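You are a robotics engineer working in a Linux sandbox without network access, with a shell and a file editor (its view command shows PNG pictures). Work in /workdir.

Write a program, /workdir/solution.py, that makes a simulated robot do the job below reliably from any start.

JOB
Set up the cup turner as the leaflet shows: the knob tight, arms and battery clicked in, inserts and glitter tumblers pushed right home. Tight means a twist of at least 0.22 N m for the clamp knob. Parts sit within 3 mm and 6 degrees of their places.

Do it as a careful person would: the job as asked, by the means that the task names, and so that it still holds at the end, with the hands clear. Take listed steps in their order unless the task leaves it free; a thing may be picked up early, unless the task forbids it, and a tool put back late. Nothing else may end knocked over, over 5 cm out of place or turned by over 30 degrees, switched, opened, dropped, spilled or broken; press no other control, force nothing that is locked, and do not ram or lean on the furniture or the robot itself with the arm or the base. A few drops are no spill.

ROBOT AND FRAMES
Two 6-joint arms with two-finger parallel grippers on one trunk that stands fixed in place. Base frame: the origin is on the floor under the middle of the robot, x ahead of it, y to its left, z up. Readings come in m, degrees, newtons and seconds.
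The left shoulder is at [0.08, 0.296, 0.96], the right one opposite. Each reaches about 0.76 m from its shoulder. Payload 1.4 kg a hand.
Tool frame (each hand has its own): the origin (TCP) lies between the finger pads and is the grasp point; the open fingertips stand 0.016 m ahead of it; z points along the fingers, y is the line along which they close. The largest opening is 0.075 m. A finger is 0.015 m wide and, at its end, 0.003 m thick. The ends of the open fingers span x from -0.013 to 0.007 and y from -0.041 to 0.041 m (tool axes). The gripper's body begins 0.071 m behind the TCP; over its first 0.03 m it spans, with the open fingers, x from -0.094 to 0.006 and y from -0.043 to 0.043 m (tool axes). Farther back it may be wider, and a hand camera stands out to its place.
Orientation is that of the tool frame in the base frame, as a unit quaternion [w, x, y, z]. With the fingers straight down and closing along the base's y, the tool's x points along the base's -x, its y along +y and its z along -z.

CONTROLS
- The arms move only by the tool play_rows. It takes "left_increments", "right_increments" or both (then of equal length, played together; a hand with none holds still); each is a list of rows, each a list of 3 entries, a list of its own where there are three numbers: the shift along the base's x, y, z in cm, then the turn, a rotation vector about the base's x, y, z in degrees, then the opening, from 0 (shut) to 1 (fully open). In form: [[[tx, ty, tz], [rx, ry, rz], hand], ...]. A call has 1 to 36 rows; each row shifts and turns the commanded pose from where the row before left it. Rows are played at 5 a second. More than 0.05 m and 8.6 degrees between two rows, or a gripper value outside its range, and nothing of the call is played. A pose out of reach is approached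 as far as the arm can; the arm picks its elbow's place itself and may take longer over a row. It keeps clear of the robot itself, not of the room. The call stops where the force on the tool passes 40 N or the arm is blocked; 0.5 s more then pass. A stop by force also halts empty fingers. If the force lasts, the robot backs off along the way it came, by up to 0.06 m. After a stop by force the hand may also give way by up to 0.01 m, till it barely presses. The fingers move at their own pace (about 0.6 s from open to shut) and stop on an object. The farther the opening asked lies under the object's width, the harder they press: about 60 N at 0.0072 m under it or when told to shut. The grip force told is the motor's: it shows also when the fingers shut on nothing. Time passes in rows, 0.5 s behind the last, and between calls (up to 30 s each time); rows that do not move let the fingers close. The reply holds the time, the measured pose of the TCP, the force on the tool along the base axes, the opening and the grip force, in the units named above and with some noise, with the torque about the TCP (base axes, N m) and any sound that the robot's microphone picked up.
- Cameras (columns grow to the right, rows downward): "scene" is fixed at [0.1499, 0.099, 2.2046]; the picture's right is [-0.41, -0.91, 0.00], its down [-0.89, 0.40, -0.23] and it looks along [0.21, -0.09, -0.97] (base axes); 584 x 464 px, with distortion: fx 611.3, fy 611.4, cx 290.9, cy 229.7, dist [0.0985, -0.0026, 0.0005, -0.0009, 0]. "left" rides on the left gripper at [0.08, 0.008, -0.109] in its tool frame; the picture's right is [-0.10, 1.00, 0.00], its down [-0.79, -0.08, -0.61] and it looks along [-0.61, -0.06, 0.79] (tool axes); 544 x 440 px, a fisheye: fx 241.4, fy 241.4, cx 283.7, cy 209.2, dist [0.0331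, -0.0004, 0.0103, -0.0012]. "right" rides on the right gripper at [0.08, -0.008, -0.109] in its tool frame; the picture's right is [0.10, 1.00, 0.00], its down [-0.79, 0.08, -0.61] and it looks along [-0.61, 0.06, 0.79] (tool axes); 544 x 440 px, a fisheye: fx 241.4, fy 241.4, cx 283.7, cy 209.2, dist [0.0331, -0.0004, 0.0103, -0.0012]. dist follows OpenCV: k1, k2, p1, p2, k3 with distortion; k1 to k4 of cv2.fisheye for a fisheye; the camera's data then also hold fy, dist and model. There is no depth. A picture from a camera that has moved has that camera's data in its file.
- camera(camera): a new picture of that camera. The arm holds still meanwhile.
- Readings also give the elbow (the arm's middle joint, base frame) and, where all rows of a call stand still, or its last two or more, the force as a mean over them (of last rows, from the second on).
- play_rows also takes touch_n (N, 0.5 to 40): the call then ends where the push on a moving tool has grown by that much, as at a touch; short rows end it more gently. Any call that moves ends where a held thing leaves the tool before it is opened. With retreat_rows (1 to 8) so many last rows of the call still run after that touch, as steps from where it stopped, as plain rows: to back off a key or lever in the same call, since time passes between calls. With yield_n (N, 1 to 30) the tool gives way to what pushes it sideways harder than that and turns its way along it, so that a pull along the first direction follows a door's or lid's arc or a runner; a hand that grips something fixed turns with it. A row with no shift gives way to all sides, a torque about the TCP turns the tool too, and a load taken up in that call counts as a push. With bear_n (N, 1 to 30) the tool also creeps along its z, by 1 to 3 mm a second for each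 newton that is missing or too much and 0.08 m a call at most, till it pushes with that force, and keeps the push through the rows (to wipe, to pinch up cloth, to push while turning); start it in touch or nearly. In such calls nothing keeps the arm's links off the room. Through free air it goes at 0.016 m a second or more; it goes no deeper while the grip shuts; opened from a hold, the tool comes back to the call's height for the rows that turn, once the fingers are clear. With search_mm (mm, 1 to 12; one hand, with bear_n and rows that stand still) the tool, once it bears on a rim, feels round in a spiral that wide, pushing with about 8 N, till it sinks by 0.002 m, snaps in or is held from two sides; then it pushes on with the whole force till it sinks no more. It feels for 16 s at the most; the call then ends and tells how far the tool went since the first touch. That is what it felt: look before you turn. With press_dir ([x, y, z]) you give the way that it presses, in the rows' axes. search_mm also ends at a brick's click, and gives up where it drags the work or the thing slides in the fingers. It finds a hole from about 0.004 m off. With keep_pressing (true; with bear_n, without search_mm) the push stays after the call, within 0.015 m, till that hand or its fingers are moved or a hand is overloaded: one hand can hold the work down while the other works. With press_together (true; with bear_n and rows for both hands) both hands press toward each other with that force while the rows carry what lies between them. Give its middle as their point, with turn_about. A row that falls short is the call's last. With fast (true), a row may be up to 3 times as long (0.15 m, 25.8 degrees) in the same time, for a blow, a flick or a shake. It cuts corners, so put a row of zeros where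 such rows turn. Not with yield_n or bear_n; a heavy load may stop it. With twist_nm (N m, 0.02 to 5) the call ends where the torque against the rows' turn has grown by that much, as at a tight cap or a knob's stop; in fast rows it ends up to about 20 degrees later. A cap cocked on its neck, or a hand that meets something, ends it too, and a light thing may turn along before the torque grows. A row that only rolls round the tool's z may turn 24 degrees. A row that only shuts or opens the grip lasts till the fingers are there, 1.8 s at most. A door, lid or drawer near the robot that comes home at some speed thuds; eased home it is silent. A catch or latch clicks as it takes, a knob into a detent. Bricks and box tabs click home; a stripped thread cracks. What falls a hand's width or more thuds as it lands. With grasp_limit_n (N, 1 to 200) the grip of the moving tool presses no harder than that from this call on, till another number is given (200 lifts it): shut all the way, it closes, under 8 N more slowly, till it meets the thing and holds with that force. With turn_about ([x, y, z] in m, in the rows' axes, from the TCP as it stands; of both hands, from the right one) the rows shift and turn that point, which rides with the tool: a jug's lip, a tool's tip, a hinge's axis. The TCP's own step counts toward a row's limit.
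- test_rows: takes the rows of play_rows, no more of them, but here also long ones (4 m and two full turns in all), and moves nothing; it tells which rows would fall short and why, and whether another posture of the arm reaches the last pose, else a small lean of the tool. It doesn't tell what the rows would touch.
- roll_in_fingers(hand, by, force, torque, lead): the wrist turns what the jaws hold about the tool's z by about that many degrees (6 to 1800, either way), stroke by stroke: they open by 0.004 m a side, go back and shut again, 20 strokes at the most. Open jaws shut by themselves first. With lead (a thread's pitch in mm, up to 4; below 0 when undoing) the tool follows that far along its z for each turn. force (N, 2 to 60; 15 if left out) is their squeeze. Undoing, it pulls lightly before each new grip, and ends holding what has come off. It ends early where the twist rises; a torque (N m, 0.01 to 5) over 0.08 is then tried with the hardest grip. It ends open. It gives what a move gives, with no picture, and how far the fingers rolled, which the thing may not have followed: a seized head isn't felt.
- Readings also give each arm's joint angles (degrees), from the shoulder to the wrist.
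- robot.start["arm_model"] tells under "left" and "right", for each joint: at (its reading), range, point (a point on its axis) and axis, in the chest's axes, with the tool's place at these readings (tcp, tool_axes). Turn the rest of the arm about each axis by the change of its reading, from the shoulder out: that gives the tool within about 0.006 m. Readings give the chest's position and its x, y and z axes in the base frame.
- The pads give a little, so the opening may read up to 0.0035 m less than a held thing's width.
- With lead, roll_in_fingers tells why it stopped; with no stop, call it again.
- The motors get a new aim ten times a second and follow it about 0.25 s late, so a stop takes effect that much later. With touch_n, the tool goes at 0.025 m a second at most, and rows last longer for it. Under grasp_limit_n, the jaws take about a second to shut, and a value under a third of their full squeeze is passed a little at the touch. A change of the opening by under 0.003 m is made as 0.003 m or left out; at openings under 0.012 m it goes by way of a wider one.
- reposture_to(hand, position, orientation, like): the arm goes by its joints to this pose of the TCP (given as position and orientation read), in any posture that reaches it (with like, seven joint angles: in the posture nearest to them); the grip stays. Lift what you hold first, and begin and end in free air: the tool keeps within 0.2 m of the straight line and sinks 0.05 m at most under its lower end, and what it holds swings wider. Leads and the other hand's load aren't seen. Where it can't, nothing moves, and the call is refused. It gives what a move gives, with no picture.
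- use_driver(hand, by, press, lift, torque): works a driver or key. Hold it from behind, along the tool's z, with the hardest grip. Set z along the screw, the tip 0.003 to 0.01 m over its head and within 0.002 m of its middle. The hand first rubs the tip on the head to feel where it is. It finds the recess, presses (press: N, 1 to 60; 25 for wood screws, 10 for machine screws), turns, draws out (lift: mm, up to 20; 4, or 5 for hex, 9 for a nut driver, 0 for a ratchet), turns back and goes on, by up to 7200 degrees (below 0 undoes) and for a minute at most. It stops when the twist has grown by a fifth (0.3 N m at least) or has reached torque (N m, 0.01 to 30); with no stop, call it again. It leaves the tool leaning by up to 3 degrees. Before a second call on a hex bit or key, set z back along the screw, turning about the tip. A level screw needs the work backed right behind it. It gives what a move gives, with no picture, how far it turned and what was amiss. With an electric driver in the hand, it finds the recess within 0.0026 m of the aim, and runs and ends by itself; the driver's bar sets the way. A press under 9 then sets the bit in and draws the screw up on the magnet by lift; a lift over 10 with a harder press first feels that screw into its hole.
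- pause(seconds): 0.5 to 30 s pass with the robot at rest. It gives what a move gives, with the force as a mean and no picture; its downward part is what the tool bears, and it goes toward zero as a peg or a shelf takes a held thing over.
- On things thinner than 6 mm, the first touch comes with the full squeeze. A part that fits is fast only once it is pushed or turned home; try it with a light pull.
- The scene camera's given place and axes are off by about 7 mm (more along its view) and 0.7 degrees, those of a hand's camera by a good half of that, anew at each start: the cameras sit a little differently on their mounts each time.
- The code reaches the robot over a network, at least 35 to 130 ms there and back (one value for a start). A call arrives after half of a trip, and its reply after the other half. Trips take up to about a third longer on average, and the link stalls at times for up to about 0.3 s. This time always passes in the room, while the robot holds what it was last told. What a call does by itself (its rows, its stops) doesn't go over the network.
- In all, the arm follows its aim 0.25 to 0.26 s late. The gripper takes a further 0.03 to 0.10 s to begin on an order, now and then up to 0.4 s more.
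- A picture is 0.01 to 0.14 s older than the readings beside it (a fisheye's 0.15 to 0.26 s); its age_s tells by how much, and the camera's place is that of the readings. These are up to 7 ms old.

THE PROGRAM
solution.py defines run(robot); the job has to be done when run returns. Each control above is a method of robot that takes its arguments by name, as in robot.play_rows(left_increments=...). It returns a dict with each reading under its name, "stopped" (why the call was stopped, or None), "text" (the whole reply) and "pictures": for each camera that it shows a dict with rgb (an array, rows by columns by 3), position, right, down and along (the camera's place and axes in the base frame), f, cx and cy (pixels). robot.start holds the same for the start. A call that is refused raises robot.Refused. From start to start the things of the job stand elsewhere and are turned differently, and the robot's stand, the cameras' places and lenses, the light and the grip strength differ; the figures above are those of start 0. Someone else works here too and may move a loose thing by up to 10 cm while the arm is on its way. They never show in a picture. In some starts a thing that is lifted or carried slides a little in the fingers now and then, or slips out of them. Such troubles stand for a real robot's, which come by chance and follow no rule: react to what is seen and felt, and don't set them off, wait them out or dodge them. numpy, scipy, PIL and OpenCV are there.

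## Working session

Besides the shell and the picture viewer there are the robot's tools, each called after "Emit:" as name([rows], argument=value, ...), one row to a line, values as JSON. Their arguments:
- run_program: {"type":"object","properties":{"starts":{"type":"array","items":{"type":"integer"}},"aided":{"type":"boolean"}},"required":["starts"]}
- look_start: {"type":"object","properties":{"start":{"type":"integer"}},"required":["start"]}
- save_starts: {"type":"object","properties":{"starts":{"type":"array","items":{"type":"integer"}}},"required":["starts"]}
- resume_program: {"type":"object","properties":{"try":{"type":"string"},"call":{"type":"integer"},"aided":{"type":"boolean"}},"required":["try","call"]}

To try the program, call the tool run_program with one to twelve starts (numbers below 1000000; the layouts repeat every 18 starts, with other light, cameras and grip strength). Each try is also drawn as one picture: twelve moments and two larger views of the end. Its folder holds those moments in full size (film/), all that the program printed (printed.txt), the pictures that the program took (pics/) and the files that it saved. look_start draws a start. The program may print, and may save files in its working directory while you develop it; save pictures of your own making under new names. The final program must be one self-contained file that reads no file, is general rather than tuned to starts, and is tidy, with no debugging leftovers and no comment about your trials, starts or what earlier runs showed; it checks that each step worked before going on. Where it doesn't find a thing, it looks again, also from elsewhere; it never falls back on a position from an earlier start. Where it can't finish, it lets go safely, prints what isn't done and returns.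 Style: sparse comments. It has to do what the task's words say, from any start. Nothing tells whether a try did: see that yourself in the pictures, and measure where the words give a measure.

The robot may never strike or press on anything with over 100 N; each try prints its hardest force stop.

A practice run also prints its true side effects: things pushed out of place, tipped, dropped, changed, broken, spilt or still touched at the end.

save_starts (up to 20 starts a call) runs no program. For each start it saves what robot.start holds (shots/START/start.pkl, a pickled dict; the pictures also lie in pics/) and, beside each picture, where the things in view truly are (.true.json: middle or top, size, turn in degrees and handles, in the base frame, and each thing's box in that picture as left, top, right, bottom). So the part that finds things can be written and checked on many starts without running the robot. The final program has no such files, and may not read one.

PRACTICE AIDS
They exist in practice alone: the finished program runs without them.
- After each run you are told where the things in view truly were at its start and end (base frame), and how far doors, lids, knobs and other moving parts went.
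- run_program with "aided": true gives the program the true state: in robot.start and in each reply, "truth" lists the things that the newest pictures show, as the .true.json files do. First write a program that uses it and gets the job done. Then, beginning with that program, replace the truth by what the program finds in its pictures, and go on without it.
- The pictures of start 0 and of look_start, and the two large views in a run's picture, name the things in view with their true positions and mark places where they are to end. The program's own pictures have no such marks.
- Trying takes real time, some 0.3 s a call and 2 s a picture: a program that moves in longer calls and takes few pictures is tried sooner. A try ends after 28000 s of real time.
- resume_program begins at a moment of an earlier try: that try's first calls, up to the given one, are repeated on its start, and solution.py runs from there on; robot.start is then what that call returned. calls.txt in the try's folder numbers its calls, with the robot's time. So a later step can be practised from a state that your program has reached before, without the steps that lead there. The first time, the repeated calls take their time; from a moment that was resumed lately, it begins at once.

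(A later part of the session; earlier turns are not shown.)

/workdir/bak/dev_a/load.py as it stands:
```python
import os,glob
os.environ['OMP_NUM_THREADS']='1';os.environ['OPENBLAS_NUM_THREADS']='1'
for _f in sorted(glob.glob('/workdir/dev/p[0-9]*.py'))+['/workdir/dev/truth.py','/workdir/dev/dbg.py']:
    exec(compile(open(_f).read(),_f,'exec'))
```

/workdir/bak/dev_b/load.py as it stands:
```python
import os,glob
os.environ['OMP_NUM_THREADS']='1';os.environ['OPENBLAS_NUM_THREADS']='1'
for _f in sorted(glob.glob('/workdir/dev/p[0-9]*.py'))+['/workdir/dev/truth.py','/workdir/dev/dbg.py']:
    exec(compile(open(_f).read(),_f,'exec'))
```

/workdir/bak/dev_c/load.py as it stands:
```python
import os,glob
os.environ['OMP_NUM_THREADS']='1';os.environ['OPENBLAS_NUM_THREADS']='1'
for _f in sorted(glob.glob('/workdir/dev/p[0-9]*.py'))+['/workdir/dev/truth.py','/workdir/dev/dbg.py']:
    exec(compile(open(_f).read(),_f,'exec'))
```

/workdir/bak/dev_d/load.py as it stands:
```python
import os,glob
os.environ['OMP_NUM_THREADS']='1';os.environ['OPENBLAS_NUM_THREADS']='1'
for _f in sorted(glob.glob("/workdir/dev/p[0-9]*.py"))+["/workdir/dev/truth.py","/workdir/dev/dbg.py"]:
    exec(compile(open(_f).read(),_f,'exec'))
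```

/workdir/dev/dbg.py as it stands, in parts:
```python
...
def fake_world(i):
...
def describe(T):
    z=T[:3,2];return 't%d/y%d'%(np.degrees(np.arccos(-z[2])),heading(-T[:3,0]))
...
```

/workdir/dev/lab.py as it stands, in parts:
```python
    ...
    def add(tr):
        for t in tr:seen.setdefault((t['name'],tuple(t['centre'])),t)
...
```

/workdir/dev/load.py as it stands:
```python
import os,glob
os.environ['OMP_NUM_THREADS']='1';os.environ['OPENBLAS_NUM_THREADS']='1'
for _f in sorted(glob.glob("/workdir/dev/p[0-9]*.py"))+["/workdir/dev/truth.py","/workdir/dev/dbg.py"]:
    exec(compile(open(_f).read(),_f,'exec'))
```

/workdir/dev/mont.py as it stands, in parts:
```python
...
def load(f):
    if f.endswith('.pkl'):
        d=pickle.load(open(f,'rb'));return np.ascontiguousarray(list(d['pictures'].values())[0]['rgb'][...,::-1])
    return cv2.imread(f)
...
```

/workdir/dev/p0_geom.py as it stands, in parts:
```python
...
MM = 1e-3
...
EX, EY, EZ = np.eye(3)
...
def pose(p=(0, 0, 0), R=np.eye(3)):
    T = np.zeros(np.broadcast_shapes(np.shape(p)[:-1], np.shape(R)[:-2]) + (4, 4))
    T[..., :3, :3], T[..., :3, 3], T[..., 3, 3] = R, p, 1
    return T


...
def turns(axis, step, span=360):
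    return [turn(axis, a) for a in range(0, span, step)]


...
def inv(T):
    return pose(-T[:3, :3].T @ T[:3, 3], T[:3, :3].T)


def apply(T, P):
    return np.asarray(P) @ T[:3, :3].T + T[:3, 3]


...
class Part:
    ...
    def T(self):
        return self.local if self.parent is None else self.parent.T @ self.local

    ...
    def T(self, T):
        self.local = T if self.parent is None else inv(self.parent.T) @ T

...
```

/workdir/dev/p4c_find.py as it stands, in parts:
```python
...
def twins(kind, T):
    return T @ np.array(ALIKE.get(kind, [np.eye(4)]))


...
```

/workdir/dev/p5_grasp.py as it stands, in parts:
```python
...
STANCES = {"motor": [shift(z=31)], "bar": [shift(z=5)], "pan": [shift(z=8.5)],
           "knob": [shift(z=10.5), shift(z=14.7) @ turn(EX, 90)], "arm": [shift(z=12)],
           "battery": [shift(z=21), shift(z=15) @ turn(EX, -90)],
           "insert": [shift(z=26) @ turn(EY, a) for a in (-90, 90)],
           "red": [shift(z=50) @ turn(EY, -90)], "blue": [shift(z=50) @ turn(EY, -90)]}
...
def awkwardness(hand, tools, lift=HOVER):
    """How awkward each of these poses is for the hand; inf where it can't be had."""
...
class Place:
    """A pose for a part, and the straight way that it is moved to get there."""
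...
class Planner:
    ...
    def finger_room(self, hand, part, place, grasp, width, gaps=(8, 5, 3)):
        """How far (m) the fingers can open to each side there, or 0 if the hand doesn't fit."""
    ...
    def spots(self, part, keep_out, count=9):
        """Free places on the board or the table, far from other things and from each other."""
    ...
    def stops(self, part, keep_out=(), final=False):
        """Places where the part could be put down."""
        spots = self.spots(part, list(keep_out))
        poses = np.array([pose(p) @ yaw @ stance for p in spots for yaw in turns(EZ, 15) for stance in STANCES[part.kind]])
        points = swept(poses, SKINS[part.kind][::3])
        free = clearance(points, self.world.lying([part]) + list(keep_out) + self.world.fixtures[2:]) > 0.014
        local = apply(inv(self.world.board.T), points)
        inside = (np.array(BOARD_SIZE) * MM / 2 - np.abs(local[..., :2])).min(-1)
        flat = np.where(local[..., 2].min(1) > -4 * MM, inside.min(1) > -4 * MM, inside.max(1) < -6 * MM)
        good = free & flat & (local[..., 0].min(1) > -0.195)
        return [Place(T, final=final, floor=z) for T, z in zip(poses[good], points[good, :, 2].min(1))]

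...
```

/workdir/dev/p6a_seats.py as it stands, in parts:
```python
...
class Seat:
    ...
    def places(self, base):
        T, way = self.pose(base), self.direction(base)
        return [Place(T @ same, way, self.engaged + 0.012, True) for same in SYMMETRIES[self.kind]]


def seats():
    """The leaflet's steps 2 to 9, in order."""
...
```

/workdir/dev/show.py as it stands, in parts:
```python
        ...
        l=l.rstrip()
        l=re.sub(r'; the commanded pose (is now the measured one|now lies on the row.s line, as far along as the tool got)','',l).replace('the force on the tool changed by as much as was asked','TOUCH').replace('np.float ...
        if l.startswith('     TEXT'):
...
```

```bash
cd /workdir && cat > tmp/v10.py <<'E'
exec(open('/workdir/dev/load.py').read())
np.set_printoptions(precision=1,suppress=True,linewidth=200)
pl=None
def rel(g):return int(round(np.degrees(np.arccos(-g[2,2]))))*int(np.sign(g[2,0]+1e-9))
for i in (0,3,5,6,8):
    w=fake_world(i);pl=pl or Planner(w);pl.world=w;G=pl.grasps['knob'];p=[p for p in w.parts if p.kind=='knob'][0]
    print(i,p.T[:3,3]*1e3,p.T[:3,2],p.T[:3,0],'low',apply(p.T,p.shape.corners)[:,2].min()*1e3, 'boardX',(inv(w.board.T)@p.T)[0,3]*1e3)
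    for h in w.hands:
        c=awkwardness(h,p.T@G.T)+G.cost;ok=np.nonzero(np.isfinite(c))[0];r=[pl.finger_room(h,p,Place(p.T),G.T[k],G.width[k]) for k in ok]
        print('  ',h.side,len(ok),[(describe(p.T@G.T[k]),rel(G.T[k]),round(float(c[k]),1),round(G.width[k]*1e3)) for k,x in zip(ok,r) if x][:10])
w.base.T=pose((0.43,0.05,0.748));ss=seats()
for s in ss[:3]:
    q=[p for p in w.parts if p.kind==s.kind and p.parent is None][0];q.parent=w.base;q.local=s.local
good=set()
for pc in ss[3].places(w.base):
    for h in w.hands:
        c=awkwardness(h,pc.T@G.T)
        for k in np.nonzero(np.isfinite(c))[0]:
            key=rel(G.T[k])
            if key not in good and pl.finger_room(h,p,pc,G.T[k],G.width[k]):good.add(key)
print('seat',sorted(good))
for st in (0,1):
  good=set()
  for pc in pl.stops(p):
    if (abs(pc.T[2,2])<0.5)!=st:continue
    for h in w.hands:
        c=awkwardness(h,pc.T@G.T)
        c[(G.outline @ pc.T[2, :3]).min(1) + pc.T[2, 3] < pc.floor + MM]=np.inf
        for k in np.nonzero(np.isfinite(c))[0]:
            key=(rel(G.T[k]),round(G.width[k]*1e3))
            if key not in good and pl.finger_room(h,p,pc,G.T[k],G.width[k]):good.add(key)
  print('stance',st,sorted(good))
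E
python3 tmp/v10.py
```

```text
0 [315.  -12.9 754.6] [-1.  0. -0.] [0.  0.5 0.9] low 738.9112286223304 boardX -200.0183785476099
   left 18 [('t10/y-2', 80, 1.2, 34), ('t0/y-2', 90, 1.2, 34), ('t9/y-2', 100, 1.1, 34), ('t19/y-2', 110, 1.3, 34)]
   right 19 [('t10/y-2', 80, 1.2, 34), ('t0/y-2', 90, 1.2, 34), ('t9/y-2', 100, 1.1, 34), ('t19/y-2', 110, 1.1, 34)]
3 [ 323.6 -131.   754.1] [-0.9  0.2  0.4] [ 0.4 -0.1  0.9] low 738.3843383706147 boardX -186.75755388278503
   left 18 [('t19/y-9', 50, 0.5, 29), ('t9/y-9', 60, 0.4, 29)]
   right 27 [('t19/y-9', 50, 0.5, 29), ('t9/y-9', 60, 0.3, 29), ('t0/y-9', 70, 0.4, 29), ('t10/y-9', 80, 0.3, 29), ('t20/y-9', 90, 0.3, 29)]
5 [211.  -76.4 755.1] [-1.   0.2  0. ] [0.1 0.5 0.9] low 739.493610454463 boardX -198.50928077979324
   left 9 [('t0/y-8', 90, 3.0, 34), ('t10/y-8', 100, 1.3, 34), ('t20/y-8', 110, 1.2, 34)]
   right 13 [('t0/y-8', 90, 3.0, 34), ('t10/y-8', 100, 1.3, 34), ('t20/y-8', 110, 1.1, 34)]
6 [263.  -52.1 754.2] [-1. -0.  0.] [ 0.  -0.5  0.9] low 738.6181479623601 boardX -196.76937677686664
   left 11 [('t0/y1', 90, 1.8, 34), ('t10/y2', 100, 1.1, 34), ('t20/y2', 110, 1.1, 34)]
   right 14 [('t0/y1', 90, 1.8, 34), ('t10/y2', 100, 1.0, 34), ('t20/y2', 110, 1.0, 34)]
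8 [219.7 -63.7 753.7] [-0.8 -0.1  0.5] [ 0.5 -0.5  0.7] low 740.2343036068085 boardX -189.04331648436693
   left 10 [('t2/y6', 60, 1.9, 34), ('t12/y6', 70, 1.2, 34), ('t22/y6', 80, 1.1, 34)]
   right 13 [('t2/y6', 60, 1.9, 34), ('t12/y6', 70, 1.2, 34), ('t22/y6', 80, 1.0, 34)]
seat [-60, -50, -40, -30, -20, -10, 0, 10, 20, 30, 40, 50]
stance 0 [(-50, 34), (-40, 29), (-40, 34), (-30, 29), (-30, 34), (-20, 29), (-20, 34), (-10, 29), (-10, 34), (0, 29), (0, 34), (10, 29), (10, 34), (20, 29), (20, 34), (30, 29), (30, 34), (40, 29), (40, 34)]
stance 1 [(-140, 34), (-130, 34), (-120, 34), (-110, 34), (-100, 34), (-90, 34), (-80, 34), (-70, 34), (-60, 34), (-50, 34), (40, 34), (50, 34), (60, 34), (70, 34), (80, 34), (90, 34), (100, 34), (110, 34), (120, 34), (130, 34)]
```

```bash
cd /workdir && python3 - <<'E'
s=open('dev/p5_grasp.py').read()
s=s.replace('''        spots = self.spots(part, list(keep_out))
        poses = np.array([pose(p) @ yaw @ stance for p in spots for yaw in turns(EZ, 15) for stance in STANCES[part.kind]])
''','''        stances = [max(twins(part.kind, S), key=lambda T: T[2, :3] @ part.T[2, :3]) for S in STANCES[part.kind]]
        poses = np.array([pose(p) @ Y @ S for p in self.spots(part, list(keep_out)) for Y in turns(EZ, 15) for S in stances])
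''')
open('dev/p5_grasp.py','w').write(s)
E
python3 tmp/dry.py 0 5 6 8 & python3 tmp/dry.py 1 2 4 7 9 10 11 12 13 14 15 16 17; wait
```

```text
1 [0.38 0.05] u1.6 
     mot l t19 0|mot r t19 1|bar l t19 1|kno l t19 1|pan l t19 0|pan r t19 0|arm l t30 1|arm l t30 1|ins l t15 1|ins r t14 1|red r t24 0|blu l t19 0|bat rr t50 3 7s
0 [0.43 0.09] u0.3 clear bar 5.9 [-65. 480.  -3.]; drag l t30/y2 13/13 (-80,-10,-0)
     mot l t30 1|mot rr t40 2|bar l t20 1|kno ll t50 5|pan l t19 0|pan r t30 3|arm l t30 0|arm r t30 0|ins l t19 0|ins r t19 0|red r t24 1|blu l t19 0|bat rr t49 5 11s
2 [0.43 0.03] u0.6 
     mot l t19 0|mot r t30 1|bar l t20 1|kno l t19 0|pan l t10 2|pan r t19 3|arm l t30 1|arm r t30 0|ins l t10 0|ins r t19 0|red r t19 0|blu l t19 0|bat rr t50 3 6s
4 [0.46 0.12] u2.1 
     mot l t19 0|mot r t40 1|bar l t19 1|kno l t19 0|pan l t19 0|pan r t19 0|arm l t30 0|arm l t30 0|ins l t19 0|ins l t20 0|red l t29 1|blu l t19 0|bat rr t50 2 4s
5 [0.42 0.03] u0.7 
     mot l t19 0|mot r t30 1|bar l t30 1|kno ll t50 5|pan l t19 0|pan r t19 0|arm l t30 0|arm r t30 0|ins l t10 0|ins r t17 1|red r t19 0|blu l t19 0|bat r t50 2 6s
7 [0.45 0.1 ] u1.3 drag l t30/y2 5/5 (-10,0,-0)
     mot l t19 0|mot r t40 1|bar l t10 1|kno l t30 0|pan l t19 0|pan rr t19 1|arm l t30 0|arm l t30 0|ins l t19 0|ins r t19 0|red r t33 1|blu l t19 0|bat rr t50 2 6s
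9 [0.42 0.04] u0.0 clear motor 5.4 [ -25. -480.   23.]; drag l t30/y-1 29/29 (50,-10,-0); drag l t30/y-1 5/5 (20,0,-0)
     mot l t19 0|mot r t19 1|bar l t20 1|kno l t19 1|pan l t19 0|pan r t19 0|arm l t30 0|arm l t30 0|ins l t10 0|ins r t17 1|red r t24 0|blu l t19 0|bat rr t50 2 8s
6 [0.43 0.07] u0.1 clear motor 5.5 [  75. -480.   23.]; clear pan 5.3 [ 115. -360.    8.]; clear arm 5.3 [ -25. -440.    4.]; drag l t30/y-2 39/39 (-30,-70,-0)
     mot l t19 0|mot r t30 1|bar l t19 1|kno rl t50 5|pan l t19 0|pan r t19 0|arm l t30 0|arm r t30 0|ins l t19 0|ins r t19 0|red r t24 0|blu l t19 0|bat rr t50 2 15s
10 [0.42 0.01] u2.1 clear bar 5.3 [ -85. -480.   -3.]; clear knob 5.3 [ -45. -360.   10.]; drag r t40/y0 16/16 (-100,30,0)
     mot l t30 1|mot r t40 1|bar r t30 1|kno r t30 0|pan l t19 0|pan rr t19 4|arm l t15 2|arm r t30 0|ins l t19 0|ins r t19 0|red r t19 0|blu l t19 0|bat rr t49 2 11s
8 [0.43 0.06] u0.0 
     mot l t19 0|mot r t30 1|bar l t10 2|kno rr t50 5|pan l t19 0|pan r t20 3|arm l t30 0|arm l t30 0|ins l t10 0|ins r t17 1|red r t24 0|blu l t19 0|bat rr t50 2 9s
11 [0.43 0.09] u0.2 clear motor 5.4 [  35. -480.   23.]; drag l t10/y90 50/50 (20,0,0)
     mot l t19 0|mot r t30 1|bar l t19 1|kno l t20 0|pan l t19 0|pan r t19 1|arm l t30 0|arm l t30 0|ins l t10 0|ins r t17 1|red r t24 0|blu l t19 0|bat rr t50 2 9s
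12 [0.46 0.09] u2.0 drag l t30/y-3 6/6 (-10,30,-0)
     mot l t19 0|mot r t40 1|bar l t19 1|kno l t19 0|pan l t19 0|pan r t19 0|arm l t30 1|arm l t30 0|ins l t19 0|ins r t19 0|red r t33 1|blu l t19 0|bat rr t50 2 4s
13 [0.41 0.02] u0.3 clear motor 5.3 [  35. -200.   31.]; drag r t30/y88 28/28 (40,0,-0)
     mot l t20 0|mot r t20 1|bar l t30 3|kno l t20 1|pan l t20 0|pan r t20 0|arm l t30 1|arm r t30 1|ins l t15 1|ins r t14 1|red r t20 0|blu l t20 0|bat rr t50 2 7s
14 [0.42 0.08] u0.0 clear bar 5.3 [ -45. -480.   -3.]; clear arm 5.3 [-105.  480.    4.]; drag l t0/y-139 41/51 (-50,10,40); drag l t20/y-88 11/11 (-50,10,0)
     mot l t19 0|mot r t30 1|bar r t40 2|kno l t20 0|pan l t19 0|pan r t40 3|arm l t30 0|arm r t30 0|ins l t19 0|ins r t19 0|red r t24 0|blu l t19 0|bat rr t50 2 15s
15 [0.43 0.04] u0.5 
     mot l t19 0|mot r t30 1|bar l t20 1|kno l t20 0|pan l t19 0|pan r t19 0|arm l t30 0|arm r t30 0|ins l t10 0|ins r t19 0|red r t24 0|blu l t19 0|bat rr t50 2 4s
16 [0.42 0.1 ] u0.2 clear bar 5.3 [  -5. -480.   -3.]; drag l t30/y0 14/14 (-80,30,0)
     mot l t19 1|mot r t40 1|bar rl t30 2|kno l t19 0|pan l t19 0|pan r t19 0|arm l t15 2|arm r t30 0|ins l t19 0|ins r t19 0|red r t24 0|blu l t19 0|bat rr t50 3 6s
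17 [0.42 0.  ] u1.8 clear bar 5.3 [ -5. 480.  -3.]; clear knob 5.6 [ -45. -480.    2.]; drag r t40/y1 15/15 (-90,30,0)
     mot l t30 1|mot r t40 1|bar l t19 1|kno r t30 0|pan l t19 0|pan r t19 0|arm l t15 2|arm r t30 0|ins l t19 0|ins r t19 0|red r t19 0|blu l t19 0|bat rrr t49 3 10s
```

```bash
cd /workdir && ls runs | tr '\n' ' '; echo; grep -l "twist_nm" runs/0*/log.txt; python3 dev/show.py runs/012_start15 196 260 2 | cut -c1-250 | grep -v "^ look" | tail -62
```

```text
002_start9 003_start0 004_start15 004_start2 005_start12 005_start17 005_start2 005_start8 006_start2 007_start11 008_start11 009_start15 010_start1 010_start21 011_start15 012_start15 013_start15 014_start15 015_start15 016_start15 017_start15 018_start15 019_start1 019_start15 020_start15 021_start15 022_start15 023_start15 024_start15 025_start15 026_start15 027_start108 027_start111 027_start113 027_start114 027_start115 027_start116 027_start117 027_start118 027_start119 027_start121 027_start122 027_start125 
runs/012_start15/log.txt
runs/013_start15/log.txt
```

```bash
cd /workdir && grep -v "^ look" runs/012_start15/log.txt | grep -E "^OFF|TRUTH|stopped|\[\{" | sed 's/np.float64//g; s/array//g' | cut -c1-230 | tail -42; cat runs/012_start15/printed.txt | tail -5 | cut -c1-600
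```

```text
OFF [0.7 -0.4 11.4|0.4 -0.4 -150.5] [0.04, 0.07, 0.01]
TRUTH base ([0.433, 0.044, 0.807], -89.0, 0) [('clamp knob', ([ 61.4,  20.9, 127. ]), 120.0, 2)]
OFF [0.9 -0.4 10.1|-1.1 0.2 154.7] [0.03, -0.11, 0.04]
TRUTH base ([0.433, 0.044, 0.807], -89.0, 0) [('clamp knob', ([ 61.4,  19.9, 126. ]), 66.0, 2)]
OFF [1.5 -1.5 11.3|-1.1 0.5 155.2] [0.05, 0.22, 0.1]
TRUTH base ([0.433, 0.044, 0.807], -89.0, 0) [('clamp knob', ([ 61.4,  20.9, 120. ]), -54.0, 0)]
OFF [1.3 -1.8 11.7|-0.5 0.5 155.0] [0.08, 0.32, 0.08]
TRUTH base ([0.433, 0.044, 0.807], -89.0, 0) [('clamp knob', ([ 61.4,  20.9, 120. ]), -174.0, 0)]
OFF [1.5 -1.8 13.7|-0.9 1.4 155.1] [0.08, 0.38, 0.03]
TRUTH base ([0.433, 0.044, 0.807], -89.0, 0) [('clamp knob', ([ 61.4,  20.9, 119. ]), 66.0, 0)]
OFF [1.9 -0.0 15.2|0.1 1.1 155.2] [0.14, 0.0, 0.08]
TRUTH base ([0.433, 0.044, 0.807], -89.0, 0) [('clamp knob', ([ 61.4,  20.9, 119. ]), -54.0, 0)]
  #175 t236 play l 18 {'twist_nm': 0.3} [491.4  69.4 896.1] F [ 0.1 -0.3  0.5] M [0.07, 0.04, 0.01] w0.0 g41 stopped in row 3 (left hand): the held thing left the tool; the commanded pose is now the measured one 
     TEXT ['stopped in row 3 (left hand): the held thing left the tool; the commanded pose is now the measured one']
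OFF [-1.8 4.1 21.2|0.3 -0.7 -99.1] [0.07, 0.04, 0.01]
TRUTH base ([0.433, 0.044, 0.807], -89.0, 0) [('clamp knob', ([ 61.4,  20.9, 119. ]), -49.0, 0)]
```

```bash
cd /workdir && grep -v "^ look" runs/013_start15/log.txt | grep -E "^OFF|TRUTH|stopped|\[\{" | sed 's/np.float64//g; s/array//g' | cut -c1-200 | tail -36; cat runs/013_start15/printed.txt | tail -5 | cut -c1-600; ls runs/013_start15
```

```text
OFF [1.8 4.2 15.6|117.9 117.2 -18.9] yaw -89.1 [0.02, -0.15, 0.09]
TRUTH base ([0.433, 0.045, 0.807], -88.0, 0) [('clamp knob', ([ 61.7,  19.9, 117. ]), 66.0, 0)]
OFF [1.8 3.7 16.3|117.9 117.1 -18.7] yaw -89.1 [-0.02, -0.08, 0.07]
OFF [2.3 4.9 16.0|118.2 117.3 -18.6] yaw -89.2 [0.05, -0.44, 0.06]
OFF [2.3 5.6 15.3|118.2 117.3 -18.4] yaw -89.2 [0.01, -0.43, 0.05]
TRUTH base ([0.433, 0.045, 0.807], -88.0, 0) [('clamp knob', ([ 62.7,  19.8, 116. ]), 69.0, 0)]
OFF [2.4 5.3 14.7|118.6 117.0 -18.6] yaw -89.5 [-0.02, -0.48, 0.01]
OFF [2.2 4.9 14.7|118.2 116.9 -18.6] yaw -89.4 [0.09, -0.12, 0.07]
OFF [2.2 5.5 14.3|117.9 117.3 -18.2] yaw -89.0 [0.2, -0.32, 0.01]
TRUTH base ([0.433, 0.045, 0.807], -88.0, 0) [('clamp knob', ([ 62.7,  19.8, 115. ]), 73.0, 0)]
OFF [2.1 4.5 13.5|118.2 117.3 -18.6] yaw -89.2 [0.07, -0.36, 0.05]
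OFF [2.3 5.9 12.7|118.2 117.1 -18.4] yaw -89.3 [0.13, -0.22, 0.09]
  #209 t368 play l 18 {'twist_nm': 0.2} [493.5  70.9 874.9] F [ 5.3 -2.3  1.8] M [-0.08, -0.46, -0.1] w28.8 g57 stopped in row 17 (left hand): the torque grew by the amount asked; the commanded pose i
     TEXT ['stopped in row 17 (left hand): the torque grew by the amount asked; the commanded pose is now the measured one']
OFF [1.9 6.4 13.7|105.7 127.2 -16.1] yaw -78.3 [-0.08, -0.46, -0.1]
TRUTH base ([0.433, 0.046, 0.807], -88.0, 0) [('clamp knob', ([ 62.7,  18.8, 114. ]), 103.0, 0)]
[{'name': 'clamp knob', 'centre': [0.495, 0.067, 0.862], 'size': [0.034, 0.029, 0.021], 'yaw': 103.0, 'tilt': 0, 'foot_top_z': [0.852, 0.873]}]
OFF [1.6 5.7 13.4|106.2 126.8 -16.3] yaw -78.7 [-0.1, -0.54, 0.14]
OFF [1.8 5.6 13.6|108.0 125.5 -16.4] yaw -80.2 [-0.1, -0.49, 0.2]
TRUTH base ([0.433, 0.046, 0.807], -88.0, 0) [('clamp knob', ([ 62.7,  18.8, 114. ]), 101.0, 0)]
OFF [2.4 6.0 13.6|110.5 123.8 -16.8] yaw -82.3 [-0.05, -0.48, 0.18]
OFF [2.6 6.1 13.6|112.8 122.0 -17.1] yaw -84.2 [-0.15, -0.5, 0.2]
OFF [2.4 6.7 13.6|114.7 120.1 -17.2] yaw -86.1 [0.01, -0.49, 0.24]
TRUTH base ([0.433, 0.046, 0.807], -88.0, 0) [('clamp knob', ([ 62.7,  18.8, 114. ]), 95.0, 0)]
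OFF [2.6 6.7 13.8|117.0 118.4 -17.7] yaw -88.1 [0.15, -0.52, 0.18]
OFF [2.5 6.6 13.7|118.9 116.6 -17.9] yaw -89.9 [-0.03, -0.43, 0.21]
OFF [3.1 6.3 13.9|121.3 114.8 -18.4] yaw -91.9 [-0.09, -0.54, 0.26]
TRUTH base ([0.433, 0.046, 0.807], -88.0, 0) [('clamp knob', ([ 62.7,  18.8, 114. ]), 89.0, 0)]
OFF [3.9 6.1 13.7|123.4 113.1 -18.8] yaw -93.7 [-0.1, -0.51, 0.3]
OFF [3.9 6.1 13.8|125.3 111.1 -19.3] yaw -95.6 [-0.12, -0.47, 0.3]
OFF [3.0 5.6 13.6|127.2 109.0 -19.4] yaw -97.5 [0.25, 0.16, 0.26]
TRUTH base ([0.433, 0.046, 0.807], -88.0, 0) [('clamp knob', ([ 62.7,  18.8, 114. ]), 84.0, 0)]
OFF [3.2 5.8 13.6|128.5 107.6 -19.6] yaw -98.9 [0.21, 0.23, 0.3]
OFF [3.6 5.6 13.4|130.9 105.3 -20.1] yaw -101.0 [-0.19, -0.48, 0.36]
OFF [3.9 5.4 13.5|132.7 103.3 -20.4] yaw -102.9 [-0.08, -0.44, 0.39]
TRUTH base ([0.433, 0.046, 0.807], -88.0, 0) [('clamp knob', ([ 62.7,  18.8, 114. ]), 78.0, 0)]
calls.txt
ck_210.pkl
film
film.png
log.txt
pics
printed.txt
solution.py
```

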